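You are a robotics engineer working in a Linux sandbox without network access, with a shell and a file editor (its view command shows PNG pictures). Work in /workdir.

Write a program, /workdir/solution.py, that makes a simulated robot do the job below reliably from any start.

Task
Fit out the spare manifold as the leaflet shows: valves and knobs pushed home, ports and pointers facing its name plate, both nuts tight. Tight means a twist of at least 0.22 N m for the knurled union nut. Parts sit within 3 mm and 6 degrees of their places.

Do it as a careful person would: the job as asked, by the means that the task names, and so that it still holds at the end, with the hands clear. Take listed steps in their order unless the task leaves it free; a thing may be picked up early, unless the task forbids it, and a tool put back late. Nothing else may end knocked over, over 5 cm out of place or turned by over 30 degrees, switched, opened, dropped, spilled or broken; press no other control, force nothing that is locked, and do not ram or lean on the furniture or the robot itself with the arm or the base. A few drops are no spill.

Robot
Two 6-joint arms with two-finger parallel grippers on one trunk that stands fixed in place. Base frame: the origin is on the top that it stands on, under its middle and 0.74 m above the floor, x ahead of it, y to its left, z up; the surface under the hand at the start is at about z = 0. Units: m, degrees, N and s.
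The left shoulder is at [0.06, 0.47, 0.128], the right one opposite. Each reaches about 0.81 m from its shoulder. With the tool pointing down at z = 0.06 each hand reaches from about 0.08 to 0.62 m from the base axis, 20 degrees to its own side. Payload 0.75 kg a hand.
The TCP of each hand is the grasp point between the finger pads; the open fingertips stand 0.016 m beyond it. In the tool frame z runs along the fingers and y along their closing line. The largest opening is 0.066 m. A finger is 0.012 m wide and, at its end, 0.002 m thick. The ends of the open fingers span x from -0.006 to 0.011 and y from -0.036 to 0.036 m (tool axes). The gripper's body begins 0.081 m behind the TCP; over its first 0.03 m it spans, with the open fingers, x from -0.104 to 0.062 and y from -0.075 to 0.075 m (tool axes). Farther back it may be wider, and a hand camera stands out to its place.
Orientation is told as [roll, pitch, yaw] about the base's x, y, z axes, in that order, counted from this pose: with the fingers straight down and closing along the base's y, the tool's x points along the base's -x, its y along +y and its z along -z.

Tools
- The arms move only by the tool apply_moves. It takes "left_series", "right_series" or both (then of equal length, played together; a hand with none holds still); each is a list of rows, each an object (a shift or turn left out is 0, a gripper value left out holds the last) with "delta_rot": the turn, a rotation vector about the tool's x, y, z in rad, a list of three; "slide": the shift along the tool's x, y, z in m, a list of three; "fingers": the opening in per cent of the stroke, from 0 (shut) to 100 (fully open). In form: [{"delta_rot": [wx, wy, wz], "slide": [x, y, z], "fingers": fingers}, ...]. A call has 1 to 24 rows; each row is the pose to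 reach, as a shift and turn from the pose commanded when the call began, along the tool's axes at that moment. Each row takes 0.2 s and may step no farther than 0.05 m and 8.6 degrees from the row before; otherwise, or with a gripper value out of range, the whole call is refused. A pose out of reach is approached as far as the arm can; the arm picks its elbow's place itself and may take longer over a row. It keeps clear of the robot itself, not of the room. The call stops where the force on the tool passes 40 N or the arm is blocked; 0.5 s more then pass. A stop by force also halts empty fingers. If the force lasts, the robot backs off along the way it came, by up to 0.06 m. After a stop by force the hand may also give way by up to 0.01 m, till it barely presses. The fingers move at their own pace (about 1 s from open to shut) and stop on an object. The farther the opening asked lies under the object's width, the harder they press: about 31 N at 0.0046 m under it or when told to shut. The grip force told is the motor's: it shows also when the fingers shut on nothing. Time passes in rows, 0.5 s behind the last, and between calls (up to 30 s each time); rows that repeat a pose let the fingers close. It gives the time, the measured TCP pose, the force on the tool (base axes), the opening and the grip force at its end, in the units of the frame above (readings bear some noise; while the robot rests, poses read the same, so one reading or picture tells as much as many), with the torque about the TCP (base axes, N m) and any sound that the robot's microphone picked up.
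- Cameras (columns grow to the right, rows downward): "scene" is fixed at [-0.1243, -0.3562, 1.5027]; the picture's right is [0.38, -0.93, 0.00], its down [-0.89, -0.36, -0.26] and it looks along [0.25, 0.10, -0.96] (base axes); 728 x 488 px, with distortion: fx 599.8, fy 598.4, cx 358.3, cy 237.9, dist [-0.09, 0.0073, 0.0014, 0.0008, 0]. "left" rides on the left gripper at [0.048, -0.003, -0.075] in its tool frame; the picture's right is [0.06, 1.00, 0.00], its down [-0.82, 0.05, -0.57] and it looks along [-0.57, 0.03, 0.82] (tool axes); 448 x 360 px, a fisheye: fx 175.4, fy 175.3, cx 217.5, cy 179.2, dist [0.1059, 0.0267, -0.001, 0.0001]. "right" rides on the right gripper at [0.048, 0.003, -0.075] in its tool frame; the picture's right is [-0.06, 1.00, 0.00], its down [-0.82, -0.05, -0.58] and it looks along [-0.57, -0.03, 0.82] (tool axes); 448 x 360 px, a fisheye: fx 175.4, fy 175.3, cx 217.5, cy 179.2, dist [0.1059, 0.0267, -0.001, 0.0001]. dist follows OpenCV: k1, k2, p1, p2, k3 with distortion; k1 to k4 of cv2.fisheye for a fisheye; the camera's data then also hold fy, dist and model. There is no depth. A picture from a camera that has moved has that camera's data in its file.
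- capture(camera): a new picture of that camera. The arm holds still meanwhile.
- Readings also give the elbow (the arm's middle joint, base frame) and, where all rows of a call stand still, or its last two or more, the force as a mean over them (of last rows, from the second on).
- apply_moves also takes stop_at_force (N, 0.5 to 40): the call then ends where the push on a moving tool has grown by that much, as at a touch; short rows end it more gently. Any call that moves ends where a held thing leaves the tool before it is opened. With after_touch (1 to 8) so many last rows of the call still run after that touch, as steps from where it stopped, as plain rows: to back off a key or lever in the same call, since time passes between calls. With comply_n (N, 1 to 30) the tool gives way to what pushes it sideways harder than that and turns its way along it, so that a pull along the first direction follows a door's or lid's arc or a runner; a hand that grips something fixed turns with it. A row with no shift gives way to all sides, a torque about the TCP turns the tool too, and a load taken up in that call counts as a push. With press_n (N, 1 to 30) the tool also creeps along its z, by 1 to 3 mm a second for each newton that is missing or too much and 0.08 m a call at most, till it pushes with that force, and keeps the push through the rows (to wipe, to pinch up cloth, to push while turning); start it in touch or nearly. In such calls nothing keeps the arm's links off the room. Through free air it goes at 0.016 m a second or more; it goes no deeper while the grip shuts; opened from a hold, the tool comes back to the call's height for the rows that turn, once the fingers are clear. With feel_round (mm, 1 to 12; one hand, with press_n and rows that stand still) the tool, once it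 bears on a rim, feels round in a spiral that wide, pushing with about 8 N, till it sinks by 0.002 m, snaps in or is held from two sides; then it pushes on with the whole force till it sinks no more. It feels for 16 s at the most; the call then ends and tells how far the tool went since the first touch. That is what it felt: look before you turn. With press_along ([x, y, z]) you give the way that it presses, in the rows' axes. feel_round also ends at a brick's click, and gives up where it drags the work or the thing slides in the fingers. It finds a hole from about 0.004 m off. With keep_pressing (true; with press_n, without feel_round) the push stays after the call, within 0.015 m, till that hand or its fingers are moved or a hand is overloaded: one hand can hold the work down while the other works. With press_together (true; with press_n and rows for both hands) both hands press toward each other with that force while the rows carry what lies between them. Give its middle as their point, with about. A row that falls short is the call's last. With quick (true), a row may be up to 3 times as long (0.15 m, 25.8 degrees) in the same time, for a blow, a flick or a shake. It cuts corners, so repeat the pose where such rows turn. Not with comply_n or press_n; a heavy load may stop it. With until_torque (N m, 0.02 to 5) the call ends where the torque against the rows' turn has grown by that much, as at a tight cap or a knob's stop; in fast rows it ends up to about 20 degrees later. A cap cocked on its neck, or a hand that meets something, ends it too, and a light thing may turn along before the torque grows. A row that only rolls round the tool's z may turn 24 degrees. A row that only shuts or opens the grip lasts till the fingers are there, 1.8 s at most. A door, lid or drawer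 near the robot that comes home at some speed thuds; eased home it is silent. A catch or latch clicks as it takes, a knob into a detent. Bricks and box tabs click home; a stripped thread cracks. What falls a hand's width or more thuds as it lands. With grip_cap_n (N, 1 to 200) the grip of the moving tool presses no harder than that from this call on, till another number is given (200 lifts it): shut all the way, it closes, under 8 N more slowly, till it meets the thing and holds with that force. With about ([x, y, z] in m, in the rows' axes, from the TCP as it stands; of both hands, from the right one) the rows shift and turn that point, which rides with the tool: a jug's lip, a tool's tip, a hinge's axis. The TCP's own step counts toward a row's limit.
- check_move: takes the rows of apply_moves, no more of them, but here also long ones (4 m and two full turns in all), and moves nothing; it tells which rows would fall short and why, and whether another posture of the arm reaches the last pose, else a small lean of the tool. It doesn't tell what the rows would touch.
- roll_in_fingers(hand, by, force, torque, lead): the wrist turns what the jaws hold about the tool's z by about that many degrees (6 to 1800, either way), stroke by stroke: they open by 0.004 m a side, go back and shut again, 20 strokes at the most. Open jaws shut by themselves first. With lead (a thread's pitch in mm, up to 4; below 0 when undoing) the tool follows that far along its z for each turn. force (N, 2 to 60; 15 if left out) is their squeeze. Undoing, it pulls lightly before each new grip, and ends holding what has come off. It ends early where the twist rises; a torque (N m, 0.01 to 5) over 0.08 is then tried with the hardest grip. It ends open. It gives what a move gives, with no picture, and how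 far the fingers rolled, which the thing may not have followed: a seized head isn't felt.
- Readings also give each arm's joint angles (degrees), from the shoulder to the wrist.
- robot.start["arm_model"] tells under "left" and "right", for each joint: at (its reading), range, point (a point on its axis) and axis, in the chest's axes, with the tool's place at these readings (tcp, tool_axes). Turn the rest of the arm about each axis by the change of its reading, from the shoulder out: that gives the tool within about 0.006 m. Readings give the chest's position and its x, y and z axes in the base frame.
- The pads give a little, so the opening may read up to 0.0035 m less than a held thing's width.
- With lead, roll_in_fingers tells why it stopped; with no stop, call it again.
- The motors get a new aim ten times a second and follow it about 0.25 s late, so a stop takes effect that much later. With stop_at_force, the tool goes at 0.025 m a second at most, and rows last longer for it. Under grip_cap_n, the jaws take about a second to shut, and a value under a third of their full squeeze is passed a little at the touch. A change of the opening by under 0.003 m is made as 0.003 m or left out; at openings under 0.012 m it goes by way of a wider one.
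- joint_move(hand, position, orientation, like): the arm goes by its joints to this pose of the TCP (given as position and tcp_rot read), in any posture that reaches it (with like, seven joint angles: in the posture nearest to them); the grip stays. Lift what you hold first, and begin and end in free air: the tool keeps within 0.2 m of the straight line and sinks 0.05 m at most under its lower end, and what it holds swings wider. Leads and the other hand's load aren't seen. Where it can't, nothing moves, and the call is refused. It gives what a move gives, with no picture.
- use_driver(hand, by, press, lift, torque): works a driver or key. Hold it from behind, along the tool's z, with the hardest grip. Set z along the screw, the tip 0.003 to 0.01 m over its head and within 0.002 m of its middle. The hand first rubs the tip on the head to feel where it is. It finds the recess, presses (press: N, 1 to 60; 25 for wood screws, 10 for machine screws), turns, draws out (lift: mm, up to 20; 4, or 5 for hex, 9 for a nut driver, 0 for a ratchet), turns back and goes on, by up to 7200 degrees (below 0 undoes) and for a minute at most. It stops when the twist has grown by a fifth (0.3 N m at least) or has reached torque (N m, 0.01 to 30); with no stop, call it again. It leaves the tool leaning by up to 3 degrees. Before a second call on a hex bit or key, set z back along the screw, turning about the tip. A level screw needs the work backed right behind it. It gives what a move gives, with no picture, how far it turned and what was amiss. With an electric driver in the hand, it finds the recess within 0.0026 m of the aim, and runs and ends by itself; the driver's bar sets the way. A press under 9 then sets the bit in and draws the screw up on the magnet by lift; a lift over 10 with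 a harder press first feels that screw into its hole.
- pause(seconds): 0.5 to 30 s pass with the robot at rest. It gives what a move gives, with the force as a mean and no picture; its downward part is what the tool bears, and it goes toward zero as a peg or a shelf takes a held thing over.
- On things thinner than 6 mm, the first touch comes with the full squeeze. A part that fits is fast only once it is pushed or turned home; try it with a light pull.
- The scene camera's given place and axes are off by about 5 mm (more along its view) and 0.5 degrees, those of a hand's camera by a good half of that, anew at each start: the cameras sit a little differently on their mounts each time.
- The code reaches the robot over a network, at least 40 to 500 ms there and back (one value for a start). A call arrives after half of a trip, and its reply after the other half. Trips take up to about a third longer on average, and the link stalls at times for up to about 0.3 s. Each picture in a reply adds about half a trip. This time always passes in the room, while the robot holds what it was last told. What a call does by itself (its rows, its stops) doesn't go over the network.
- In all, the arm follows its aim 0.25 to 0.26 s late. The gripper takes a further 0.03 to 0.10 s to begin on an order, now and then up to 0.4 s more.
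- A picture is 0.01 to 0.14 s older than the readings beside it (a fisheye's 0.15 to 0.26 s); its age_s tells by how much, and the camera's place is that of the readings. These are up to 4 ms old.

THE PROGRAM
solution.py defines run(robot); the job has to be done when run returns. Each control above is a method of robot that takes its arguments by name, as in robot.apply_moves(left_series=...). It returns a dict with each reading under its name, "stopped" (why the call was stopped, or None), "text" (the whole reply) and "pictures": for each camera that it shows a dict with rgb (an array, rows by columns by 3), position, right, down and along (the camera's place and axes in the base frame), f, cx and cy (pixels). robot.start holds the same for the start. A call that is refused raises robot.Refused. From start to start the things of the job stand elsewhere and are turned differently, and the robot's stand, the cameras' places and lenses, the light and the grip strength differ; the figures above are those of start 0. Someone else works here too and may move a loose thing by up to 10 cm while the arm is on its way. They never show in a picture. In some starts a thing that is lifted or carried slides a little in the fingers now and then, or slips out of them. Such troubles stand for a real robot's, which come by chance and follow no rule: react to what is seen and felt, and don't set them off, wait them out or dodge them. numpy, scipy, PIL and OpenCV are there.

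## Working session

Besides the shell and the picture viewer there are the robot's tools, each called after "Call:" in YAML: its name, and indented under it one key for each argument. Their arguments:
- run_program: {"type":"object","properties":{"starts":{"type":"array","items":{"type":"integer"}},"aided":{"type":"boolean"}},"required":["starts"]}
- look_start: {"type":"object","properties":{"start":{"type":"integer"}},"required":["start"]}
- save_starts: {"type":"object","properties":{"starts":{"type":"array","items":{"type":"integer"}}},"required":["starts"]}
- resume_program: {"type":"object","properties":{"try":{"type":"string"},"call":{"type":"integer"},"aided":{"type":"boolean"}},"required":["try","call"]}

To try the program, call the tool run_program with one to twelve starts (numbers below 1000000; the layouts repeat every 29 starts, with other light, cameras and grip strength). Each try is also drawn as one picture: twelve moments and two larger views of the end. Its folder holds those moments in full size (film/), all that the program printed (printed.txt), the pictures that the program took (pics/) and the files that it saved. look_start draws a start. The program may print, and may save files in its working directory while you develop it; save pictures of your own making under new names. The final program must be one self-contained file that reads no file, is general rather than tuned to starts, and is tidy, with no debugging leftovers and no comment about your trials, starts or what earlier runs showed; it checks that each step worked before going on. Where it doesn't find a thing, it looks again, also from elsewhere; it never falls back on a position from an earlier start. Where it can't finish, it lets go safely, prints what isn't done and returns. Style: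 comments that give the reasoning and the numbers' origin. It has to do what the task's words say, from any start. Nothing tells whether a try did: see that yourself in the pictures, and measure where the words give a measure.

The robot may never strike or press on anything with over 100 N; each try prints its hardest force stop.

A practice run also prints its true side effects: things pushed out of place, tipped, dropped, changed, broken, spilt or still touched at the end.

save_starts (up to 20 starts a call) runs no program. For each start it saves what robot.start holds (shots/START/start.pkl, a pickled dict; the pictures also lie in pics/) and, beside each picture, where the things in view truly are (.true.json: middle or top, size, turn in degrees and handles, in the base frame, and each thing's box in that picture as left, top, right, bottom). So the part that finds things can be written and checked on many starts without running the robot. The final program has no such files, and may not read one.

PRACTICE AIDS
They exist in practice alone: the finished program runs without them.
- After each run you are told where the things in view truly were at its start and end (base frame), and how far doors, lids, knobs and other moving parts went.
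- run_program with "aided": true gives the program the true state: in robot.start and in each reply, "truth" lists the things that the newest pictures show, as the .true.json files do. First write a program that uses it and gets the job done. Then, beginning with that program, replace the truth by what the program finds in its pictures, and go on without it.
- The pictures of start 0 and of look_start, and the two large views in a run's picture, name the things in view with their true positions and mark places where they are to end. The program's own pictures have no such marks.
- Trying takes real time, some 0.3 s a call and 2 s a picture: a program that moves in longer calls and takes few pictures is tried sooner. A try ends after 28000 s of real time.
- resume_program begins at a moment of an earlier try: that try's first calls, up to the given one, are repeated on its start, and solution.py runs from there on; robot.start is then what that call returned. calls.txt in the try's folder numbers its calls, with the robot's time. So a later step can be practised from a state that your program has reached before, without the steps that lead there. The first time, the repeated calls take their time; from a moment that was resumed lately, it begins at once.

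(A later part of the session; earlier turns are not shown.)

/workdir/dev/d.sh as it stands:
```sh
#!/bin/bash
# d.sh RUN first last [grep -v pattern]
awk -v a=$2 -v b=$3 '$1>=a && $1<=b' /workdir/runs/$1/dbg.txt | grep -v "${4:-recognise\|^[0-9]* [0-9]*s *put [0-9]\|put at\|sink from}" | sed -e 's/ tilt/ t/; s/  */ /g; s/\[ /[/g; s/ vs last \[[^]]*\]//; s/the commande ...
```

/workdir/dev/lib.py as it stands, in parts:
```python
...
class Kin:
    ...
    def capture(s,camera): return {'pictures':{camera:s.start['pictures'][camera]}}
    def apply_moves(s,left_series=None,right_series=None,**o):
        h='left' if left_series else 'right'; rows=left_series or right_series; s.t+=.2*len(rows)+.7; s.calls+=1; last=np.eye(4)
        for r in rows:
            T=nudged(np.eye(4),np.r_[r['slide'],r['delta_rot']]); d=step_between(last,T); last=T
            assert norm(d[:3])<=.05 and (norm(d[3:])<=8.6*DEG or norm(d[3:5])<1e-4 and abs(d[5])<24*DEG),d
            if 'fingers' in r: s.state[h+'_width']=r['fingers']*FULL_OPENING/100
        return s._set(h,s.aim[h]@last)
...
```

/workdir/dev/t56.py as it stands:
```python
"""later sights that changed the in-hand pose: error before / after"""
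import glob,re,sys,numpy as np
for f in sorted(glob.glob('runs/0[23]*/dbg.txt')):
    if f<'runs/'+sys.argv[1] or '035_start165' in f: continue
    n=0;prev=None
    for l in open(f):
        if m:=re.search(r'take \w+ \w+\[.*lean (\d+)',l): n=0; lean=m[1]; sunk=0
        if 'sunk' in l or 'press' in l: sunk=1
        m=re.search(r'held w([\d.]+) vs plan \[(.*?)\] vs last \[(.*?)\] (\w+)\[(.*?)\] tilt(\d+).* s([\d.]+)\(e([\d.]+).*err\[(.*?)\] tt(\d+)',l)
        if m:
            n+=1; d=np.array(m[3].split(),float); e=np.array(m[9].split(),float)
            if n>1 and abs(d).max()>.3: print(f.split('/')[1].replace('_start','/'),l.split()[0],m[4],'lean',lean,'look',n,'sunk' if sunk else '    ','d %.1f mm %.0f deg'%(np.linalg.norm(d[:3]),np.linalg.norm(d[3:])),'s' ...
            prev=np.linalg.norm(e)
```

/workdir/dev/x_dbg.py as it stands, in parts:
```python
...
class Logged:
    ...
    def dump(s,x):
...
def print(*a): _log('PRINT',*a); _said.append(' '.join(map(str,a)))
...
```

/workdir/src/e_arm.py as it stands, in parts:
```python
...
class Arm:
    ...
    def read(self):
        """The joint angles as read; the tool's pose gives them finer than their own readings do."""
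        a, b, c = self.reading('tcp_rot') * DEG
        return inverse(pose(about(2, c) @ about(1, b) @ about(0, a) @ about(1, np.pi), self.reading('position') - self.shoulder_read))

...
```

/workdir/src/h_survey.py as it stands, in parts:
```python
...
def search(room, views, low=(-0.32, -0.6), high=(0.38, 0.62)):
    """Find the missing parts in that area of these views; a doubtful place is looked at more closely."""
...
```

```bash
cd /workdir; export OMP_NUM_THREADS=1; python dev/t56.py 024 | grep -v "valve\|knob" | awk '{print}' | sed 's/ lean / L/; s/ look / #/; s/ deg / /; s/ mm / /; s/  */ /g' | cut -c1-100 | sort -k3,3 -k5,5 | head -120
```

```text
026/50 113 nipple L0 #2 d 1.4 2 s 0.83 tilt 2 true 2 err 2.0 (was 1.0)
027/112 191 nipple L105 #2 d 0.4 3 s 0.98 tilt 98 true 98 err 1.1 (was 1.0)
027/112 258 nipple L0 #2 d 1.1 2 s 0.87 tilt 2 true 2 err 0.8 (was 0.4)
027/112 329 nipple L0 #2 d 4.3 12 s 0.79 tilt 12 true 42 err 8.9 (was 11.4)
027/112 352 nipple L0 #2 d 3.7 3 s 0.88 tilt 3 true 2 err 2.0 (was 2.4)
028/112 202 nipple L0 #2 d 1.7 2 s 0.82 tilt 2 true 1 err 2.5 (was 2.0)
029/117 167 nipple L0 #2 d 3.2 2 s 0.84 tilt 2 true 1 err 3.0 (was 2.5)
029/123 128 nipple L0 #2 d 1.3 3 s 0.84 tilt 2 true 1 err 2.3 (was 1.6)
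030/127 141 nipple L0 #2 d 1.4 1 s 0.91 tilt 1 true 1 err 1.4 (was 1.4)
030/144 139 nipple L0 #2 d 3.0 2 s 0.82 tilt 2 true 2 err 2.2 (was 2.0)
035/163 111 nipple L15 #2 d 1.6 2 s 1.08 tilt 2 true 2 err 1.6 (was 2.1)
036/308 165 nipple L0 #2 d 1.4 1 s 0.85 tilt 1 true 1 err 2.7 (was 2.7)
036/308 189 nipple L0 #2 d 2.6 3 s 0.79 tilt 3 true 2 err 5.4 (was 2.7)
036/309 213 nipple L0 #2 d 2.5 2 s 0.81 tilt 2 true 1 err 1.5 (was 1.6)
027/109 125 nipple L0 #3 d 2.5 3 s 0.75 tilt 3 true 1 err 2.0 (was 0.8)
035/160 203 nipple L90 #3 d 0.2 1 s 1.12 tilt 1 true 0 err 1.2 (was 1.9)
024/65 205 nipple L0 #6 sunk d 10.2 14 s 1.09 tilt 14 true 13 err 1.1 (was 8.0)
024/65 207 nipple L0 #7 sunk d 0.5 2 s 1.14 tilt 2 true 1 err 0.9 (was 1.1)
036/312 596 nut L0 #10 sunk d 0.6 2 s 1.17 tilt 2 true 1 err 2.1 (was 1.6)
036/312 613 nut L0 #12 sunk d 0.3 3 s 1.24 tilt 3 true 1 err 1.1 (was 2.2)
036/312 627 nut L0 #14 sunk d 1.2 1 s 1.19 tilt 1 true 2 err 1.2 (was 1.1)
036/312 643 nut L0 #16 sunk d 2.7 11 s 1.53 tilt 12 true 14 err 0.5 (was 0.9)
025/43 163 nut L0 #2 d 1.6 2 s 1.14 tilt 1 true 2 err 2.4 (was 2.5)
027/111 198 nut L0 #2 d 3.4 0 s 1.20 tilt 1 true 1 err 1.5 (was 2.0)
030/133 269 nut L0 #2 d 2.7 1 s 1.24 tilt 1 true 2 err 1.2 (was 2.0)
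036/309 304 nut L0 #2 d 2.2 2 s 1.23 tilt 2 true 1 err 3.1 (was 1.1)
030/128 278 nut L0 #3 d 0.5 2 s 1.12 tilt 2 true 1 err 1.6 (was 1.3)
036/313 948 nut L0 #3 d 0.6 0 s 1.21 tilt 0 true 1 err 2.0 (was 2.5)
036/309 452 nut L0 #5 d 0.4 2 s 1.26 tilt 1 true 0 err 2.2 (was 2.1)
036/309 455 nut L0 #6 d 1.9 1 s 1.20 tilt 1 true 0 err 2.3 (was 2.2)
036/312 579 nut L0 #8 sunk d 10.9 2 s 1.25 tilt 2 true 3 err 2.1 (was 1.4)
024/62 141 plug L45 #2 d 3.2 0 s 1.38 tilt 0 true 1 err 1.3 (was 1.8)
024/96 154 plug L0 #2 d 0.6 5 s 0.92 tilt 5 true 2 err 1.7 (was 0.5)
027/111 171 plug L45 #2 d 3.7 0 s 1.27 tilt 0 true 1 err 1.6 (was 0.6)
027/114 148 plug L0 #2 d 0.5 5 s 1.15 tilt 5 true 2 err 1.5 (was 1.4)
028/113 286 plug L0 #2 d 0.8 1 s 1.35 tilt 1 true 1 err 0.4 (was 1.9)
029/125 144 plug L0 #2 d 1.5 4 s 0.91 tilt 4 true 2 err 2.2 (was 0.6)
035/160 225 plug L45 #2 d 0.3 2 s 1.37 tilt 2 true 2 err 0.9 (was 0.9)
035/168 200 plug L45 #2 d 2.5 1 s 1.23 tilt 1 true 1 err 0.7 (was 1.8)
024/60 146 plug L0 #3 d 1.3 5 s 0.94 tilt 5 true 2 err 1.9 (was 0.3)
024/96 156 plug L0 #3 d 1.7 3 s 0.82 tilt 4 true 3 err 2.4 (was 1.7)
025/41 152 plug L0 #3 d 1.2 6 s 1.01 tilt 6 true 1 err 1.7 (was 0.6)
027/114 151 plug L0 #3 d 0.9 3 s 1.48 tilt 3 true 3 err 1.2 (was 1.5)
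028/113 289 plug L0 #3 d 0.6 2 s 1.19 tilt 2 true 1 err 0.3 (was 0.4)
029/118 146 plug L0 #3 d 0.4 3 s 0.94 tilt 3 true 1 err 0.7 (was 0.8)
029/125 148 plug L0 #3 d 1.8 9 s 0.78 tilt 9 true 3 err 2.4 (was 2.2)
029/141 159 plug L0 #3 d 5.1 10 s 0.90 tilt 10 true 1 err 5.5 (was 0.5)
030/128 141 plug L0 #3 d 1.5 5 s 1.00 tilt 5 true 1 err 1.2 (was 1.1)
035/167 147 plug L0 #3 d 0.5 3 s 1.06 tilt 3 true 2 err 0.9 (was 0.9)
036/308 445 plug L0 #3 d 1.8 6 s 0.72 tilt 6 true 1 err 1.7 (was 1.0)
036/308 472 plug L0 #3 d 1.7 5 s 0.99 tilt 5 true 1 err 2.2 (was 1.1)
036/310 272 plug L0 #3 d 2.5 9 s 1.12 tilt 9 true 1 err 2.2 (was 0.7)
036/310 515 plug L0 #3 d 1.5 4 s 0.95 tilt 4 true 1 err 2.1 (was 1.2)
036/311 832 plug L45 #3 d 1.6 1 s 1.17 tilt 1 true 0 err 1.3 (was 1.0)
036/311 854 plug L0 #3 d 4.9 10 s 1.14 tilt 10 true 1 err 4.3 (was 0.6)
036/312 469 plug L0 #3 d 1.0 5 s 1.00 tilt 5 true 1 err 1.5 (was 0.6)
029/125 154 plug L0 #4 sunk d 2.5 3 s 0.78 tilt 3 true 7 err 1.5 (was 2.4)
036/312 475 plug L0 #4 sunk d 1.2 1 s 1.12 tilt 2 true 1 err 0.3 (was 1.5)
029/125 156 plug L0 #5 sunk d 0.8 4 s 1.21 tilt 4 true 6 err 1.7 (was 1.5)
036/312 478 plug L0 #5 sunk d 2.9 8 s 1.12 tilt 8 true 2 err 2.3 (was 0.3)
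036/311 294 ring L0 #10 sunk d 2.1 1 s 1.61 tilt 1 true 1 err 1.5 (was 0.6)
036/311 631 ring L0 #10 sunk d 3.6 1 s 1.28 tilt 1 true 2 err 1.8 (was 2.0)
036/311 529 ring L0 #11 sunk d 3.2 1 s 1.55 tilt 1 true 1 err 1.3 (was 2.0)
036/311 745 ring L0 #12 sunk d 0.8 1 s 1.36 tilt 1 true 2 err 1.3 (was 1.2)
036/311 646 ring L0 #13 sunk d 1.6 0 s 1.57 tilt 0 true 1 err 1.0 (was 1.7)
036/313 152 ring L0 #13 sunk d 5.8 1 s 1.17 tilt 1 true 1 err 3.9 (was 2.2)
036/311 314 ring L0 #14 sunk d 1.5 1 s 1.43 tilt 1 true 2 err 1.2 (was 0.6)
036/311 756 ring L0 #14 sunk d 3.5 3 s 1.05 tilt 3 true 2 err 4.7 (was 1.3)
036/313 158 ring L0 #14 sunk d 1.2 1 s 1.23 tilt 1 true 2 err 2.8 (was 3.9)
036/313 162 ring L0 #15 sunk d 3.2 0 s 1.44 tilt 1 true 1 err 0.5 (was 2.8)
036/313 498 ring L0 #15 sunk d 2.4 1 s 1.45 tilt 1 true 1 err 1.5 (was 1.6)
036/311 766 ring L0 #16 sunk d 1.0 5 s 1.01 tilt 5 true 6 err 4.4 (was 4.3)
036/313 168 ring L0 #16 sunk d 3.9 0 s 1.12 tilt 1 true 2 err 3.8 (was 0.5)
036/313 504 ring L0 #16 sunk d 2.4 1 s 1.43 tilt 1 true 3 err 1.6 (was 1.5)
036/313 706 ring L0 #16 sunk d 1.3 2 s 1.46 tilt 2 true 4 err 1.8 (was 0.6)
036/311 775 ring L0 #18 sunk d 1.8 1 s 1.36 tilt 2 true 2 err 1.8 (was 3.6)
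036/313 177 ring L0 #18 sunk d 3.7 2 s 1.14 tilt 2 true 2 err 6.0 (was 3.6)
036/313 715 ring L0 #18 sunk d 3.4 1 s 1.31 tilt 1 true 2 err 2.1 (was 1.3)
036/311 236 ring L15 #19 sunk d 1.6 1 s 1.46 tilt 15 true 15 err 1.2 (was 1.7)
036/313 180 ring L0 #19 sunk d 4.9 2 s 1.35 tilt 2 true 3 err 1.0 (was 6.0)
036/313 282 ring L0 #19 sunk d 1.0 4 s 1.32 tilt 4 true 1 err 1.6 (was 1.7)
036/313 516 ring L0 #19 sunk d 2.6 0 s 1.59 tilt 0 true 2 err 1.5 (was 2.5)
027/111 120 ring L30 #2 d 1.4 1 s 1.78 tilt 0 true 0 err 4.3 (was 1.0)
036/308 114 ring L0 #2 d 3.9 1 s 1.28 tilt 1 true 2 err 2.1 (was 4.2)
036/310 122 ring L45 #2 d 2.5 1 s 1.41 tilt 2 true 1 err 1.1 (was 0.9)
036/312 137 ring L0 #2 d 2.7 3 s 1.07 tilt 3 true 1 err 2.9 (was 4.7)
036/313 434 ring L0 #2 d 1.6 3 s 1.27 tilt 3 true 1 err 1.2 (was 1.2)
028/113 243 ring L0 #3 d 7.8 1 s 1.08 tilt 1 true 179 err 8.7 (was 1.3)
029/125 96 ring L15 #3 d 2.1 0 s 1.58 tilt 0 true 3 err 2.1 (was 1.2)
036/310 147 ring L0 #3 d 1.3 2 s 1.16 tilt 1 true 0 err 8.3 (was 7.1)
036/311 258 ring L0 #3 d 1.7 0 s 1.61 tilt 1 true 0 err 0.9 (was 1.9)
036/313 203 ring L0 #3 d 8.1 2 s 1.15 tilt 2 true 1 err 8.6 (was 1.6)
036/313 438 ring L0 #3 d 2.7 0 s 1.42 tilt 1 true 1 err 1.8 (was 1.2)
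028/113 249 ring L0 #4 sunk d 5.6 2 s 1.42 tilt 2 true 174 err 2.6 (was 8.7)
036/310 152 ring L0 #4 d 9.7 28 s 1.65 tilt 30 true 31 err 0.5 (was 8.3)
036/311 494 ring L0 #4 sunk d 1.8 2 s 1.44 tilt 2 true 1 err 0.9 (was 0.6)
036/313 210 ring L0 #4 sunk d 8.1 2 s 1.14 tilt 2 true 2 err 0.8 (was 8.6)
036/311 602 ring L0 #5 sunk d 1.2 1 s 1.33 tilt 1 true 0 err 1.4 (was 1.1)
036/311 707 ring L0 #5 sunk d 1.0 1 s 1.45 tilt 2 true 1 err 1.9 (was 0.9)
036/313 112 ring L0 #5 sunk d 4.4 4 s 1.14 tilt 3 true 1 err 5.0 (was 0.9)
036/313 448 ring L0 #5 sunk d 2.4 1 s 1.53 tilt 1 true 1 err 1.0 (was 1.8)
036/311 505 ring L0 #6 sunk d 2.3 3 s 1.52 tilt 3 true 2 err 2.3 (was 0.6)
036/313 118 ring L0 #6 sunk d 5.8 2 s 1.40 tilt 2 true 2 err 1.2 (was 5.0)
028/113 265 ring L0 #8 sunk d 2.8 7 s 1.50 tilt 7 true 175 err 1.4 (was 3.2)
036/311 620 ring L0 #8 sunk d 0.7 2 s 1.35 tilt 2 true 2 err 1.6 (was 1.6)
036/311 728 ring L0 #9 sunk d 3.2 0 s 1.29 tilt 1 true 1 err 1.7 (was 1.9)
```

```bash
cd /workdir; export OMP_NUM_THREADS=1; W=190 dev/d.sh 036_start312 420 700 'anchor\|closed in\|sink from\|last look\|HEARD' | head -90
```

```text
425 sunk [0.3 1.1 1.8] F [-1.3 -1.1 4.8] w38.6
427 FAKE ('blanking plug', 1) sit
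427 PRINT right union nut: fake
429 recognise nut[0.7 -161.5 100.5] t1 hd120 s1.37(e0.78) err[0.7 0.5 2.5] tt0 ty151
431 recognise nut[0.1 -162.2 98.6] t0 hd120 s1.37(e0.77) err[0.1 -0.2 0.6] tt0 ty151
431 take right nut[2.8 -163.2 92.8] t0 hd120 s1.20(e0.70) err[2.8 -1.2 -5.2] tt0 ty151 band [0. 0. 15.] lean 0 cost 0.0 toolz [0. -0. -1.]
441 held w38.9 vs plan [1. 0.1 0.2 -0. -2.3 0.4] nut[0.1 -160.3 148.7] t1 hd120 s1.12(e0.62) err[-0.9 -0.3 1.7] tt0 ty151 
441 STAGE
444 held w38.9 vs plan [1. 0.1 0.2 -0. -2.3 0.4] nut[-191.5 -30.3 26.2] t1 hd-120 s0.91(e0.50) err[-0.5 -0.3 2.2] tt1 ty-89 
447 sunk [-0.3 1.2 2.3] F [-0.5 -7.4 8.4] w38.9
449 == bring blanking plug
451 recognise plug[0. -162. 113.7] t1 hd180 s1.06(e0.55) err[0. -1. -0.3] tt0 ty132
453 recognise plug[0.1 -161.9 113.3] t1 hd-180 s1.23(e0.64) err[0.1 -0.9 -0.7] tt0 ty132
453 take right plug[0.3 -162.2 112.6] t1 hd-180 s1.38(e0.74) err[0.3 -1.2 -1.4] tt0 ty132 band [0. 0. 25.] lean 0 cost 0.0 toolz [0. -0. -1.]
463 held w12.5 vs plan [0.1 0. -1.3 0.2 -3. 0.2] plug[-1.6 -160.6 164.1] t2 hd180 s1.21(e0.61) err[0.4 -0.6 0.1] tt0 ty133 
463 put 24
465 held w12.5 vs plan [0.1 0. -1.3 0.2 -3. 0.2] plug[-1.3 -160.4 131.6] t0 hd105 s1.05(e0.51) err[-0.3 -0.4 -0.4] tt2 ty58 
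469 held w12.5 vs plan [1. -0. -1.4 0.6 2.2 0.2] plug[-1.6 -162.2 123.4] t5 hd105 s1.00(e0.52) err[-0.6 -1.2 -0.6] tt1 ty58 
472 sunk [-0.2 2.4 3.4] F [-1. -1. 14.4] w12.5
475 held w12.5 vs plan [-0.2 0. -1.7 0.3 0.8 0.2] plug[0.8 -160.1 132.2] t2 hd75 s1.12(e0.55) err[-0.2 -0.1 0.2] tt1 ty28 
478 held w12.5 vs plan [-1.1 -0. 1.2 0.2 8.9 0.2] plug[0.2 -161.3 120.7] t8 hd76 s1.12(e0.57) err[0.2 -0.3 -2.3] tt2 ty29 
481 sunk [0.4 2.1 2.1] F [0.3 0.6 12.8] w12.5
490 examine blanking plug z96.0 xy [2.1 1.9] plug[5.2 -157.7 115.6] t12 hd179 s1.17(e0.58) err[0.2 -0.7 -0.4] tt12 ty34 3
490 PRINT blanking plug: the blanking plug does not sit right
490 == bring blanking plug
492 recognise plug[5.2 -157. 113.5] t11 hd179 s1.23(e0.63) err[0.2 0. -2.5] tt12 ty34
494 recognise plug[5.1 -157.5 114.8] t12 hd179 s1.25(e0.65) err[0.1 -0.5 -1.2] tt12 ty34
494 take right plug[4.9 -158.7 112.3] t12 hd179 s1.38(e0.74) err[-0.1 -1.7 -3.7] tt12 ty34 band [0. 0. 25.] lean 0 cost 0.0 toolz [-0.2 -0.1 -1. ]
502 held w12.5 vs plan [-0.2 0. -1.1 0.3 -1.3 0.1] plug[5.6 -154.2 166.4] t11 hd180 s1.05(e0.52) err[0.6 -0.2 -0.6] tt12 ty34 
502 put 24
504 held w12.5 vs plan [-0.2 0. -1.1 0.3 -1.3 0.1] plug[-1.2 -158.6 132.3] t0 hd-180 s1.18(e0.58) err[-0.2 0.4 -0.7] tt1 ty34 
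508 held w12.5 vs plan [-0.2 0. -1.1 0.3 -1.3 0.1] plug[-0.2 -161. 123.3] t0 hd-180 s1.34(e0.65) err[-0.2 0. -0.7] tt0 ty34 
511 sunk [0.2 1.4 2. ] F [-0.1 0.9 7.6] w12.5
516 examine blanking plug z93.4 xy [0.4 0. ] plug[0.4 -162. 113.4] t0 hd-180 s1.29(e0.63) err[0.4 0. -0.6] tt0 ty37 2
516 == bring right union nut
518 recognise nut[-192. -29.7 14.2] t1 hd-120 s1.53(e0.82) err[-1. -0.7 1.2] tt0 ty-88
521 recognise nut[-192.1 -29.6 14.3] t0 hd-120 s1.59(e0.83) err[-1.1 -0.6 1.3] tt0 ty-88
521 take right nut[-191.3 -29.3 12.6] t0 hd-120 s1.20(e0.70) err[-0.3 -0.3 -0.4] tt0 ty-88 band [0. 0. 15.] lean 0 cost 0.0 toolz [-0. -0. -1.]
529 held w38.3 vs plan [0.4 0.2 -0.4 -0.4 -0.6 0.1] nut[-191.9 -25.1 66.3] t0 hd-120 s1.25(e0.72) err[-0.9 -0.1 2.3] tt0 ty-88 
529 put 24
533 held w38.3 vs plan [0.4 0.2 -0.4 -0.4 -0.6 0.1] nut[-1.1 -160.2 160.2] t0 hd45 s1.20(e0.68) err[-0.1 -1.2 1.2] tt1 ty77 
537 held w38.3 vs plan [0.4 0.2 -0.4 -0.4 -0.6 0.1] nut[-0.4 -161.1 150.5] t0 hd45 s1.20(e0.68) err[0.6 -1.1 1.5] tt1 ty77 
545 sunk [-0.3 3.3 4. ] F [-0.1 1.4 19.3] w38.6
548 held w38.6 vs plan [0.4 0.2 -0.4 -0.4 -0.6 0.1] nut[-0.3 -159.9 161.6] t0 hd45 s1.19(e0.68) err[0.7 -0.9 0.6] tt1 ty77 
552 held w38.6 vs plan [0.4 0.2 -0.4 -0.4 -0.6 0.1] nut[0. -160.9 151.8] t0 hd45 s1.17(e0.67) err[0. -0.9 0.8] tt1 ty77 
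561 sunk [0.2 3.3 3.7] F [0. 1.3 20.4] w38.6
564 held w38.6 vs plan [0.4 0.2 -0.4 -0.4 -0.6 0.1] nut[-0.1 -159.6 161.3] t0 hd45 s1.17(e0.66) err[-0.1 -0.6 1.3] tt1 ty77 
568 held w38.6 vs plan [0.4 0.2 -0.4 -0.4 -0.6 0.1] nut[0.7 -161.1 151.4] t0 hd45 s1.14(e0.65) err[0.7 -1.1 0.4] tt1 ty77 
576 sunk [2.8 4.5 17.2] F [-1. 0.3 23.6] w38.6
579 held w38.6 vs plan [-0.6 -0.3 -11.2 -1.9 -0.5 0.1] nut[-1.1 -158.8 171.9] t2 hd45 s1.25(e0.65) err[-0.1 -0.8 1.9] tt3 ty79 
583 held w38.6 vs plan [-0.6 -0.3 -11.2 -1.9 -0.5 0.1] nut[-0.1 -160.2 152. ] t0 hd45 s1.20(e0.62) err[-0.1 -1.2 1. ] tt1 ty79 
592 sunk [-0.2 2.8 3.9] F [-0.9 1.2 19.4] w38.6
596 held w38.6 vs plan [-0.3 -0.3 -11.8 -2.5 -1.9 0.1] nut[0.6 -159.2 163.1] t2 hd-165 s1.17(e0.61) err[-0.4 -0.2 2.1] tt1 ty-132 
600 held w38.6 vs plan [-0.3 -0.3 -11.8 -2.5 -1.9 0.1] nut[-1.1 -160.4 151.2] t0 hd-165 s1.09(e0.58) err[-0.1 -0.4 2.2] tt2 ty-131 
609 sunk [-0.5 2.1 4. ] F [-2.8 0.8 13.4] w38.3
613 held w38.3 vs plan [-0.1 -0.1 -11.8 -0.8 -3.8 0.1] nut[-0.1 -159.9 160.7] t3 hd30 s1.24(e0.66) err[-0.1 -0.9 0.7] tt1 ty64 
617 held w38.3 vs plan [-0.1 -0.1 -11.8 -0.8 -3.8 0.1] nut[0.1 -160.8 151.7] t0 hd30 s1.06(e0.57) err[0.1 -0.8 0.7] tt2 ty64 
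624 sunk [5.2 8.8 24.9] F [6.4 7.5 20.6] w38.3
627 held w38.3 vs plan [-0. 0.1 -13. -0.2 -2.7 0.2] nut[-0.3 -157.3 162.1] t1 hd-105 s1.19(e0.64) err[-0.3 -0.3 1.1] tt2 ty-71 
631 held w38.3 vs plan [-0. 0.1 -13. -0.2 -2.7 0.2] nut[-0.6 -160.5 151.5] t0 hd-105 s1.23(e0.65) err[-0.6 -0.5 0.5] tt1 ty-71 
640 sunk [0.2 2.4 4.2] F [-1.1 -0.2 12.4] w38.6
643 held w38.3 vs plan [-2.7 0.4 -13. 1. 8.6 0.2] nut[2.2 -159.3 160.4] t12 hd-104 s1.53(e0.67) err[0.2 -0.3 0.4] tt14 ty-71 
647 held w38.3 vs plan [-2.7 0.4 -13. 1. 8.6 0.2] nut[-0.4 -160.9 151.8] t0 hd-105 s1.52(e0.66) err[-0.4 0.1 0.8] tt3 ty-71 
656 sunk [-0.3 2.2 2.4] F [-1.2 -1.1 13.7] w38.3
665 LOSE plug[-0. -162.1 113.3] t0 hd180 s1.38(e0.74) err[-168. 12.9 102.3] tt101 ty28
665 forget plug[-0. -162.1 113.3] t0 hd180 s1.38(e0.74) err[-168. 12.9 102.3] tt101 ty28
671 recognise plug[-0. -162.1 20. ] t0 hd180 s0.00(e0.00) err[-168. 12.9 9. ] tt101 ty28
671 recognise plug[167.7 -175.5 10.6] t101 hd45 s1.01(e0.57) err[-0.3 -0.5 -0.4] tt101 ty28
671 search done; missing [] cpu 179
671 examine blanking plug z14.2 xy [167.7 6.2] plug[167.9 -175.5 10.5] t101 hd40 s1.00(e0.56) err[-0.1 -0.5 -0.5] tt101 ty28 2
671 PRINT right union nut: a plug was not where it had been seen
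673 recognise nut[-0.2 -162.5 99.4] t1 hd-105 s1.43(e0.79) err[-0.2 -0.5 1.4] tt0 ty-61
675 recognise nut[-0. -162.3 98.8] t1 hd-105 s1.38(e0.78) err[-0. -0.3 0.8] tt0 ty-61
675 take right nut[1.3 -164.6 93.2] t1 hd-105 s1.20(e0.70) err[1.3 -2.6 -4.8] tt0 ty-61 band [0. 0. 15.] lean 0 cost 0.0 toolz [0. -0. -1.]
685 STOPPED stopped in row 3 (right hand): the force on the tool passed its limit at 43 N (the readings are from after the stop); 
686 held w38.3 vs plan [-0.7 0.2 0.9 -0.5 -1.1 0.2] nut[0.2 -160.1 105.1] t2 hd-105 s1.15(e0.64) err[-0.8 -0.1 2.1] tt1 ty-58 
686 STAGE
691 held w38.3 vs plan [-0.7 0.2 0.9 -0.5 -1.1 0.2] nut[168.9 51.4 26.6] t0 hd138 s1.00(e0.55) err[0.9 -0.6 1.6] tt1 ty-174 
694 sunk [1. -0.1 1.2] F [-2.3 -2.2 6.8] w38.3
696 == fasten right centring ring turned 0.0 False
700 examine right centring ring z92.1 xy [-0.3 -0.4] ring[-0.3 -162.5 92.1] t1 hd-180 s1.38(e0.68) err[-0.3 -0.5 0.1] tt0 ty-46 2
700 == bring blanking plug
```

```bash
cd /workdir; export OMP_NUM_THREADS=1; cat dev/t53.py; cat dev/t54.py; grep -h "examine hose nipple" runs/02[4-9]*/dbg.txt runs/03*/dbg.txt | grep -o " s[0-9.]*(" | tr -d ' s(' | sort -n | tr '\n' ' '
```

```text
import glob,re,collections,numpy as np
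c=collections.defaultdict(list)
for f in sorted(glob.glob('runs/0[23]*/dbg.txt')):
    if f<'runs/025': continue
    first=False
    for l in open(f):
        if re.search(r'take \w+ \w+\[',l): first=True
        m=re.search(r'held w([\d.]+) vs plan \[(.*?)\].*\] (\w+)\[.*tilt(\d+).* s([\d.]+)\(e([\d.]+).*err\[(.*?)\] tt(\d+)',l)
        if m:
            e=np.array(m[7].split(),float)
            c[m[3],first].append((float(m[5]),float(m[6]),round(float(np.linalg.norm(e)),1),int(m[4]),int(m[8]),f.split('/')[1][:3]+'/'+f.split('/')[1][9:],int(l.split()[0]))); first=False
for k in sorted(c):
    v=sorted(c[k]); print(k,len(v),np.percentile([x[0] for x in v],[1,5,50]).round(2)); 
    if k[0]!='nipple':
        for x in v[:7]: print('    ',x)
print('large errors')
for k in sorted(c):
    for x in c[k]:
        if x[2]>6 and k[0] not in('knob','valve') or 6<abs(x[3]-x[4])<170: print(k,x)
import glob,re,collections,numpy as np
c=collections.defaultdict(list)
for f in sorted(glob.glob('runs/0[23]*/dbg.txt')):
    if f<'runs/026': continue
    nut=False
    for l in open(f):
        if m:=re.search(r'== (bring|fasten) (.*)',l): nut='nut' in m[2]
        m=re.search(r'examine .* z([-\d.]+) xy \[(.*?)\] (\w+)\[.*tilt(\d+).* s([\d.]+)\(e([\d.]+).*err\[(.*?)\] tt(\d+).* (\d)$',l)
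        if m:
            xy=np.linalg.norm(np.array(m[2].split(),float)); e=np.linalg.norm(np.array(m[7].split(),float))
            c[m[3],nut and m[3]!='nut'].append((float(m[5]),round(float(xy),1),int(m[4]),float(m[1]),round(float(e),1),int(m[8]),int(m[9]),f.split('/')[1][:3]+'/'+f.split('/')[1][9:],int(l.split()[0])))
for k in sorted(c):
    v=[x for x in c[k] if x[5]<5 and x[3]>50]; a=np.array([x[:5] for x in v])
    print(k,len(v),'s',np.percentile(a[:,0],[0,5,50]).round(2),'xy',np.percentile(a[:,1],[50,95,100]).round(1),'tilt',np.percentile(a[:,2],[50,95,100]),'z',np.percentile(a[:,3],[0,5,50,95,100]).round(1),'3 views:',sum(x[6]==3 for x in v))
    for x in sorted(v)[:2]+sorted(v,key=lambda x:-x[1])[:2]+sorted(v,key=lambda x:-x[2])[:1]: print('      ',x)
0.18 0.45 0.59 0.70 0.82 0.88 0.89 0.93 0.94 0.96 0.96 0.97 0.98 0.99 0.99 1.02 1.02 1.03 1.03 1.05 1.06 1.06 1.06 1.08 1.08 1.08 1.09 1.09 1.09 1.09 1.10 1.10 1.11 1.11 1.12 1.12 1.13 1.13 1.13 1.13 1.13 1.13 1.13 1.14 1.14 1.15 1.15 1.16 1.16 1.16 1.17 1.17 1.17 1.18 1.19 1.19 1.19 1.19 1.20 1.20 1.20 1.21 1.21 1.21 1.21 1.21 1.21 1.21 1.22 1.22 1.22 1.23 1.23 1.23 1.24 1.24 1.25 1.25 1.25 1.25 1.25 1.25 1.25 1.26 1.26 1.27 1.27 1.27 1.28 1.28 1.28 1.29 1.29 1.29 1.29 1.29 1.29 1.30 1.30 1.30 1.30 1.31 1.31 1.32 1.33 1.33 1.34 1.35 1.36 1.36 1.37 1.37 
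```

```bash
cd /workdir; cat > dev/t57.py <<'E'
"""how short each sink ended, against the part's true height at the next sight"""
import glob,re,collections,numpy as np,pickle,sys
NAMES={'centring ring':'ring','hose nipple':'nipple','blanking plug':'plug','manifold y valve':'valve','cream stem knob':'knob','knurled union nut':'nut'}
c=collections.defaultdict(list)
for f in sorted(glob.glob('runs/0[23]*/dbg.txt')):
    if f<'runs/024': continue
    kind=None; stage=False; n=0
    L=open(f).read().split('\n')
    for i,l in enumerate(L):
        if m:=re.search(r'take \w+ (\w+)\[',l): kind=m[1]; n=0
        if 'STAGE' in l: stage=True
        if re.search(r' put \d+',l): stage=False
        if (m:=re.search(r'sunk \[(.*?)\] F \[(.*?)\]',l)) and not stage:
            n+=1; d=np.array(m[1].split(),float); F=np.array(m[2].split(),float)
            nxt=next((x for x in L[i+1:] if 'held' in x or 'examine' in x or 'PRINT' in x or 'FAKE' in x),'')
            c[kind].append((d[2],F[2],n,'retry' if 'held' in nxt else 'ok',f.split('/')[1][:3]+'/'+f.split('/')[1][9:],int(l.split()[0]),d[1]))
for k,v in c.items():
    a=np.array([x[0] for x in v if x[2]==1]); print(k,len(a),'first: pct',np.percentile(a,[0,10,50,75,90,95,100]).round(1))
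    print('   ',' '.join('%.1f/%.0fN(%s)'%(x[0],x[1],x[4]) for x in sorted(v) if x[2]==1 and x[0]>(2.7 if k not in('valve','knob') else 4)))
E
python dev/t57.py
```

```text
ring 135 first: pct [-1.2 -0.1  0.9  1.4  2.9  9.6 16.1]
    2.8/9N(036/310) 2.9/13N(036/312) 3.1/20N(036/313) 8.1/19N(036/311) 8.1/26N(028/113) 9.1/21N(036/311) 9.5/22N(036/311) 9.6/20N(036/311) 9.6/22N(036/311) 9.9/22N(036/313) 10.0/22N(036/313) 10.7/20N(036/313) 11.0/23N(036/313) 11.1/23N(036/313) 16.1/25N(036/313)
nipple 77 first: pct [-2.2 -1.2 -0.3  0.4  0.9  1.2  7. ]
    7.0/15N(024/65)
plug 70 first: pct [-1.2 -0.4  0.4  0.8  2.1  3.1  4.1]
    2.8/13N(036/310) 2.9/17N(036/308) 3.0/15N(036/308) 3.1/14N(030/128) 3.1/16N(025/41) 3.4/14N(036/312) 4.1/13N(029/125)
nut 133 first: pct [-1.4  0.   0.7  1.1  2.3 10.4 13.6]
    3.0/10N(025/45) 3.2/5N(036/309) 4.0/19N(036/312) 10.3/-4N(035/165) 10.5/30N(035/165) 11.0/31N(035/165) 11.5/-0N(035/165) 11.9/-4N(035/165) 12.5/-0N(035/165) 13.6/-1N(035/165) 13.6/36N(035/165)
valve 202 first: pct [-6.2 -0.8  0.9  1.8  2.4 11.5 16. ]
    5.2/1N(024/59) 6.3/-1N(024/59) 11.8/15N(029/117) 11.9/13N(025/39) 11.9/16N(035/168) 12.1/14N(027/113) 12.4/13N(027/113) 12.6/21N(036/313) 13.0/13N(035/160) 13.9/17N(035/164) 14.3/12N(025/45) 15.5/21N(035/164) 16.0/14N(029/123)
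knob 197 first: pct [-7.4 -1.9  0.9  1.6  2.3  2.8 14.2]
    8.5/9N(025/39) 10.5/13N(027/109) 10.8/15N(035/168) 10.9/13N(030/129) 11.4/19N(024/59) 11.5/10N(024/63) 14.2/15N(036/313) 14.2/17N(036/309)
```

```bash
cd /workdir; W=190 dev/d.sh 036_start312 400 426 'anchor' | head -20;  W=190 dev/d.sh 036_start312 537 546 'anchor' | head; cat > /tmp/q.py <<'E'
import pickle,sys,numpy as np
np.set_printoptions(precision=1,suppress=True)
f=open('/workdir/runs/%s/log.pkl'%sys.argv[1],'rb'); n=-1; arm=sys.argv[2]
R=[(int(a),int(b)) for a,b in zip(sys.argv[3::2],sys.argv[4::2])]
while True:
    try: c,k,r=pickle.load(f)
    except EOFError: break
    n+=1
    if any(a<=n<=b for a,b in R):
        s=k.get(arm+'_series',[]); print(n,c,len(s),np.array(r[arm+'_position'])*1e3,r[arm+'_tcp_rot'],r[arm+'_contact_force'],r[arm+'_ft_torque'],r.get('heard') or '',[ (t['name'][:6],np.array(t['centre'])*1e3,t.get('tilt')) for t in (r.get('truth') or []) if isinstance(t,dict) and t['centre'][2]>.085 and t['name'][:4] in('knur','blan')] if c=='capture' else '')
E
python /tmp/q.py 036_start312 right 416 426 536 546
```

```text
403 last look nut[-103.6 120.8 13.4] t0 hd-153 s1.27(e0.68) err[-0.6 -0.2 0.4] tt0 ty-123
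407 closed in [0.6 0.5 -1.1 0.2 0. 0.1] q [75.3 33. 81.1 0. 66. 93.4]
410 held w38.6 vs plan [0.5 0.2 -0. 0.1 -0.3 -0.1] nut[-103.5 123.8 65.6] t0 hd-153 s1.01(e0.58) err[-0.5 -0.2 2.6] tt0 ty-123 
410 put 24
413 held w38.6 vs plan [0.5 0.2 -0. 0.1 -0.3 -0.1] nut[-0.1 -160.2 160.8] t0 hd120 s1.17(e0.64) err[-0.1 0.8 0.8] tt1 ty150 
416 held w38.6 vs plan [0.5 0.2 -0. 0.1 -0.3 -0.1] nut[-0.4 -161.1 152.1] t0 hd120 s1.08(e0.59) err[-0.4 -0.1 1.1] tt1 ty150 
418 sink from [-1.2 1.6 50.8] q [39.7 -11.8 116.1 0.5 75.6 144.5]
425 sunk [0.3 1.1 1.8] F [-1.3 -1.1 4.8] w38.6
537 held w38.3 vs plan [0.4 0.2 -0.4 -0.4 -0.6 0.1] nut[-0.4 -161.1 150.5] t0 hd45 s1.20(e0.68) err[0.6 -1.1 1.5] tt1 ty77 
538 sink from [-0.1 1.1 51.1] q [41. -11.8 116. 0.1 75.3 -139.2]
545 sunk [-0.3 3.3 4. ] F [-0.1 1.4 19.3] w38.6Traceback (most recent call last):
  File "/tmp/q.py", line 10, in <module>
    s=k.get(arm+'_series',[]); print(n,c,len(s),np.array(r[arm+'_position'])*1e3,r[arm+'_tcp_rot'],r[arm+'_contact_force'],r[arm+'_ft_torque'],r.get('heard') or '',[ (t['name'][:6],np.array(t['centre'])*1e3,t.get('tilt')) for t in (r.get('truth') or []) if isinstance(t,dict) and t['centre'][2]>.085 and t['name'][:4] in('knur','blan')] if c=='capture' else '')
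                                                         ~^^^^^^^^^^^^^^^^^
KeyError: 'right_position'
```

```bash
cd /workdir; cat > /tmp/q.py <<'E'
import pickle,sys,numpy as np
np.set_printoptions(precision=1,suppress=True)
f=open('/workdir/runs/%s/log.pkl'%sys.argv[1],'rb'); n=-1; arm=sys.argv[2]
R=[(int(a),int(b)) for a,b in zip(sys.argv[3::2],sys.argv[4::2])]
while True:
    try: c,k,r=pickle.load(f)
    except EOFError: break
    n+=1
    if any(a<=n<=b for a,b in R):
        if c=='capture': print(n,[ (t['name'][:6],np.array(t['centre'])*1e3,t.get('tilt')) for t in (r.get('truth') or []) if isinstance(t,dict) and t['centre'][2]>.085 and t['name'][:4] in('knur','blan')]); continue
        s=k.get(arm+'_series',[]); print(n,len(s),np.array(r[arm+'_position'])*1e3,r[arm+'_tcp_rot'],r[arm+'_contact_force'],r[arm+'_ft_torque'],r.get('heard') or '')
E
python /tmp/q.py 036_start312 right 416 426 536 546
```

```text
416 [('blanki', array([ 280., -282.,  114.]), 0), ('knurle', array([ 280., -281.,  151.]), 1), ('knurle', array([280.,  42.,  92.]), 0)]
417 1 [ 280.5 -287.2  163.4] [0.2, -0.5, -101.2] [3.3, 2.0, 3.4] [-0.11, 0.24, 0.02] 
418 1 [ 279.  -286.6  161.8] [-0.2, -0.3, -101.1] [8.0, 7.9, 1.0] [-0.19, 0.09, -0.04] 
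419 3 [ 280.3 -287.3  153.8] [0.1, -0.6, -101.1] [-0.1, -0.1, 5.1] [-0.11, 0.23, -0.01] 
420 2 [ 279.2 -286.4  146.9] [-0.2, -0.3, -101.0] [-1.1, 0.7, 5.6] [-0.26, 0.15, 0.0] 
421 3 [ 281.5 -286.6  139.5] [0.0, -0.7, -101.5] [1.3, 0.5, 4.5] [-0.15, 0.27, -0.02] 
422 2 [ 279.9 -286.1  132.7] [0.1, -0.3, -101.2] [5.5, 4.5, 1.3] [-0.22, 0.18, 0.03] 
423 2 [ 280.2 -285.5  126.1] [-0.1, -0.4, -101.2] [-0.2, 0.2, 4.0] [-0.18, 0.21, -0.01] 
424 3 [ 279.3 -286.3  119.2] [-0.1, -0.4, -101.1] [-0.5, 0.3, 4.8] [-0.2, 0.24, -0.02] 
425 3 [ 280.5 -286.9  112.8] [0.1, -0.5, -101.1] [-1.3, -1.1, 4.8] [-0.04, 0.18, -0.04] 
426 1 [ 280.8 -286.9  110.7] [0.1, -0.6, -101.1] [2.3, 0.4, 3.6] [-0.13, 0.22, -0.01] 
536 2 [ 276.7 -282.4  161.5] [0.6, 0.2, -175.9] [5.5, 6.4, 0.1] [-0.09, 0.21, -0.02] 
537 [('blanki', array([ 280., -282.,  114.]), 0), ('knurle', array([ 279., -280.,  149.]), 1), ('knurle', array([280.,  42.,  92.]), 0)]
538 1 [ 277.  -282.3  161.6] [0.5, 0.3, -175.9] [4.9, 3.3, -0.8] [-0.13, 0.24, -0.01] 
539 3 [ 278.  -280.8  153.4] [0.6, 0.4, -175.9] [0.0, -0.5, 3.5] [-0.25, 0.15, 0.03] 
540 3 [ 277.  -281.1  148.3] [0.3, 0.4, -176.0] [4.0, 5.7, 2.6] [-0.17, 0.17, -0.03] 
541 3 [ 277.  -280.9  138.9] [0.4, 0.3, -176.0] [0.7, -0.8, 5.4] [-0.15, 0.23, 0.04] 
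542 2 [ 277.  -280.9  131.6] [0.4, 0.4, -176.0] [0.6, -0.6, 4.2] [-0.17, 0.23, -0.01] 
543 2 [ 276.6 -281.   125.1] [0.4, 0.4, -175.9] [-0.9, 0.6, 4.8] [-0.16, 0.23, -0.08] 
544 2 [ 276.4 -281.   118.5] [0.4, 0.4, -176.0] [0.0, 0.0, 4.9] [-0.16, 0.24, -0.02] 
545 3 [ 276.7 -279.9  114.4] [0.3, 0.5, -175.9] [-0.1, 1.4, 19.3] [-0.47, 0.19, -0.1] 
546 8 [ 276.6 -281.   172.1] [0.4, 0.5, -175.8] [1.8, 2.4, -6.4] [0.18, -0.14, -0.04] 
```

```bash
cd /workdir; sed -n 540,543p runs/036_start312/calls.txt | cut -c1-300; ls -la runs/036_start312/log.pkl; ls runs/0[23]*/log.pkl | wc -l; df -h /workdir | tail -1; cat dev/press.py | head -20
```

```text
540 989.4 s apply_moves
541 990.8 s apply_moves
542 991.9 s apply_moves
543 993.0 s apply_moves
-rw-r--r-- 1 agent agent 118719263 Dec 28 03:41 runs/036_start312/log.pkl
80
/dev/vda        252G   19G   63G  24% /
import glob,re,collections,sys
C=collections.Counter()
for r in sorted(glob.glob('/workdir/runs/%s_start*'%sys.argv[1])):
    kind='?'; seq=[]; snap=False
    for l in open(r+'/dbg.txt'):
        m=re.search(r'== fasten (\w+)',l)
        if m: kind=m.group(1)
        if 'HEARD snap' in l: snap=True
        m=re.search(r' press (\d+) \[(.*?)\] F \[(.*?)\]',l)
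        if m: seq.append((int(m.group(1)),float(m.group(3).split()[2])))
        if 'examine' in l and seq:
            C[kind,seq[-1][0],snap]+=1; seq=[]
        if 'examine' in l: snap=False
for k in sorted(C): print(k,C[k])
```

```bash
cd /workdir; export OMP_NUM_THREADS=1; cat > dev/t58.py <<'E'
"""lateral misses (readings) at each step of each sink; cached"""
import glob,re,pickle,numpy as np,os
out=[]
for d in sorted(glob.glob('runs/0[23]*')):
    if d<'runs/026' or not os.path.exists(d+'/log.pkl') or not os.path.exists(d+'/dbg.txt') or '035_start165' in d: continue
    sinks=[]; stage=False
    for l in open(d+'/dbg.txt'):
        if m:=re.search(r'take (\w+) (\w+)\[',l): arm,kind=m[1],m[2]
        if 'STAGE' in l: stage=True
        if re.search(r' put \d+',l): stage=False
        if m:=re.search(r'sink from \[(.*?)\] q \[(.*?)\]',l): a=(int(l.split()[0]),np.array(m[1].split(),float),np.array(m[2].split(),float))
        if (m:=re.search(r'sunk \[(.*?)\]',l)) and not stage: sinks.append((arm,kind,*a,int(l.split()[0])))
    f=open(d+'/log.pkl','rb'); P={}; n=-1
    while True:
        try: c,k,r=pickle.load(f)
        except Exception: break
        n+=1
        if 'left_position' in r: P[n]={a:(np.array(r[a+'_position'])*1e3,np.array(r[a+'_contact_force']),'press_n' in k) for a in('left','right')}
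    for arm,kind,n0,m0,q,n1 in sinks:
        base=next(P[i] for i in range(n0,0,-1) if i in P)[arm][0]-m0
        out.append((d[5:],n0,arm,kind,q,np.array([m0]+[P[i][arm][0]-base for i in range(n0+1,n1+1) if not P[i][arm][2]]),np.array([P[i][arm][1] for i in range(n0+1,n1+1) if not P[i][arm][2]])))
pickle.dump(out,open('/tmp/sinks.pkl','wb')); print(len(out))
E
time python dev/t58.py; cat > /tmp/q2.py <<'E'
import pickle,numpy as np
np.set_printoptions(precision=2,suppress=True)
S=pickle.load(open('/tmp/sinks.pkl','rb'))
def rad(s):
    a=np.radians(s[4][0]); R=np.array([[np.cos(a),np.sin(a)],[-np.sin(a),np.cos(a)]]); return s[5][:,:2]@R.T
N=[rad(s) for s in S if s[3]=='nut' and len(s[5])==8]
N=np.array(N); print(N.shape); print('mean radial',N[:,:,0].mean(0),'sd',N[:,:,0].std(0)); print('mean tang',N[:,:,1].mean(0),'sd',N[:,:,1].std(0))
for ax in (0,1): print(np.corrcoef(N[:,:,ax].T))
for k in ('ring','nipple','plug','valve','knob'):
    M=[rad(s) for s in S if s[3]==k]; print(k,len(M),np.bincount([len(m) for m in M]),'from',np.mean([m[0] for m in M],0),np.std([m[0] for m in M],0),'1st',np.mean([m[1] for m in M],0),np.std([m[1] for m in M],0),'last',np.mean([m[-1] for m in M],0),np.std([m[-1] for m in M],0))
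E
python /tmp/q2.py
```

```text
722
(102, 8, 2)
mean radial [-0.16 -0.24 -0.24 -0.25 -0.4  -0.4  -0.42 -0.02] sd [0.59 0.87 0.81 0.89 0.9  0.89 0.89 0.67]
mean tang [0.21 0.2  0.26 0.23 0.25 0.29 0.25 0.15] sd [0.75 0.74 0.8  0.81 0.89 0.88 0.92 0.77]
[[1.   0.6  0.54 0.44 0.42 0.46 0.46 0.45]
 [0.6  1.   0.76 0.76 0.77 0.7  0.7  0.6 ]
 [0.54 0.76 1.   0.77 0.67 0.68 0.67 0.59]
 [0.44 0.76 0.77 1.   0.8  0.75 0.7  0.62]
 [0.42 0.77 0.67 0.8  1.   0.85 0.82 0.63]
 [0.46 0.7  0.68 0.75 0.85 1.   0.79 0.65]
 [0.46 0.7  0.67 0.7  0.82 0.79 1.   0.65]
 [0.45 0.6  0.59 0.62 0.63 0.65 0.65 1.  ]]
[[1.   0.66 0.63 0.56 0.55 0.5  0.56 0.28]
 [0.66 1.   0.74 0.73 0.71 0.68 0.73 0.53]
 [0.63 0.74 1.   0.76 0.83 0.76 0.76 0.57]
 [0.56 0.73 0.76 1.   0.78 0.79 0.75 0.6 ]
 [0.55 0.71 0.83 0.78 1.   0.88 0.87 0.66]
 [0.5  0.68 0.76 0.79 0.88 1.   0.87 0.75]
 [0.56 0.73 0.76 0.75 0.87 0.87 1.   0.77]
 [0.28 0.53 0.57 0.6  0.66 0.75 0.77 1.  ]]
ring 185 [  0   0 185] from [0.65 0.04] [1.05 0.82] 1st [0.82 0.06] [1.18 0.7 ] last [0.82 0.06] [1.18 0.7 ]
nipple 61 [ 0  0 61] from [-0.17 -0.15] [0.56 0.43] 1st [-0.14  0.02] [0.59 0.41] last [-0.14  0.02] [0.59 0.41]
plug 57 [ 0  0 57] from [-0.24  0.03] [0.61 0.62] 1st [0.12 0.01] [0.7 0.6] last [0.12 0.01] [0.7 0.6]
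valve 163 [  0   0   0  23 140] from [-0.2  -0.09] [0.58 0.55] 1st [-0.17  0.  ] [0.56 0.51] last [0.18 0.08] [0.62 0.68]
knob 152 [  0   0   0 152] from [-0.15  0.06] [0.49 0.54] 1st [-0.17  0.09] [0.61 0.51] last [0.02 0.1 ] [0.58 0.51]
real	0m9.333s
user	0m1.370s
sys	0m2.016s
```

```bash
cd /workdir; cat > solution.py <<'E'
def run(robot):
    def show(r): print(r['right_position'], r['right_contact_force'], r['stopped'], r['text'][-260:].replace('\n',' '))
    r=robot.start; print(r['right_position'], r['right_contact_force'])
    r=robot.apply_moves(right_series=[{}]*3, press_n=6, feel_round=3, press_along=[0,0,1]); show(r)
    r=robot.apply_moves(right_series=[{'fingers':85}]); 
    r=robot.apply_moves(right_series=[{'slide':[0,0,-0.012*i]} for i in range(1,8)]); 
    r=robot.capture(camera='right')
    print([(t['name'],t['centre'],t.get('tilt')) for t in r['truth'] if t['centre'][2]>.085 and t['name'][:4] in ('knur','blan')])
E
```

```text
(no output)
```

Call:
resume_program:
  try: "036_start312"
  call: 545
  aided: true

```text
start 312: the program ran to its end; ended at 1013 s after 4 calls; force stops 1, the hardest at 47 N; side effects: none; picture: runs/037_start312/film.png
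truly, at the start (base frame, m): centring ring middle [0.076, 0.243, 0.006], turned 81.0 degrees; hose nipple middle [0.378, 0.064, 0.02], turned 16.0 degrees; centring ring middle [0.333, -0.004, 0.007], turned -84.0 degrees; blanking plug middle [0.187, -0.06, 0.02], turned 86.0 degrees; manifold y valve middle [0.319, -0.2, 0.045], turned -159.0 degrees; cream stem knob middle [0.154, 0.131, 0.012], turned -147.0 degrees; manifold y valve middle [0.334, -0.568, 0.015], turned -12.0 degrees; cream stem knob middle [0.289, 0.104, 0.012], turned 1.0 degrees; manifold y valve middle [0.397, -0.362, 0.021], turned 167.0 degrees; cream stem knob middle [0.349, 0.329, 0.012], turned 62.0 degrees; manifold y valve middle [0.192, -0.193, 0.015], turned -98.0 degrees; cream stem knob middle [0.36, -0.079, 0.012], turned 151.0 degrees; knurled union nut middle [0.149, 0.055, 0.013], turned 31.0 degrees; knurled union nut middle [0.469, -0.022, 0.013], turned -31.0 degrees; fittings board middle [0.335, 0.17, 0.015], turned -90.0 degrees; new cartridge middle [0.275, 0.3, 0.028], turned -90.0 degrees
truly, at the end (base frame, m): hose nipple middle [0.281, 0.042, 0.114], turned 0.0 degrees; centring ring middle [0.28, -0.281, 0.092], turned -56.0 degrees; blanking plug middle [0.28, -0.281, 0.114], turned 39.0 degrees; manifold y valve middle [0.319, -0.2, 0.045], turned -159.0 degrees; cream stem knob middle [0.154, 0.131, 0.012], turned -147.0 degrees; manifold y valve middle [0.334, -0.568, 0.015], turned -12.0 degrees; cream stem knob middle [0.087, 0.144, 0.012], turned -85.0 degrees; manifold y valve middle [0.397, -0.362, 0.021], turned 167.0 degrees; cream stem knob middle [0.349, 0.329, 0.012], turned 62.0 degrees; manifold y valve middle [0.192, -0.193, 0.015],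 turned -98.0 degrees; cream stem knob middle [0.36, -0.079, 0.012], turned 151.0 degrees; knurled union nut middle [0.28, -0.282, 0.098], turned 78.0 degrees; knurled union nut middle [0.28, 0.042, 0.092], turned -16.0 degrees; black thumb nut middle [0.285, 0.494, 0.124], turned -90.0 degrees; black thumb nut middle [0.285, 0.406, 0.124], turned -90.0 degrees; red clamp bar middle [0.285, 0.45, 0.109], turned -90.0 degrees
[0.277, -0.2801, 0.1143] [-0.4, 1.8, 19.2]
[0.2772, -0.2842, 0.11] [-2.0, -2.7, -7.0] stopped in row 3 (right hand): it sank and bears again, or is held from two sides; the commanded pose is now the measured one hest position: [0.0, -0.0, 0.128] chest axes: [[1.0, 0.0, 0.0], [0.0, 1.0, 0.0], [0.0, 0.0, 1.0]] stops so far: 1, the hardest at 47 N stopped in row 3 (right hand): it sank and bears again, or is held from two sides; the commanded pose is now the measured one
[('blanking plug', [0.28, -0.281, 0.114], 0), ('knurled union nut', [0.28, -0.282, 0.098], 0), ('knurled union nut', [0.28, 0.042, 0.092], 0)]
```

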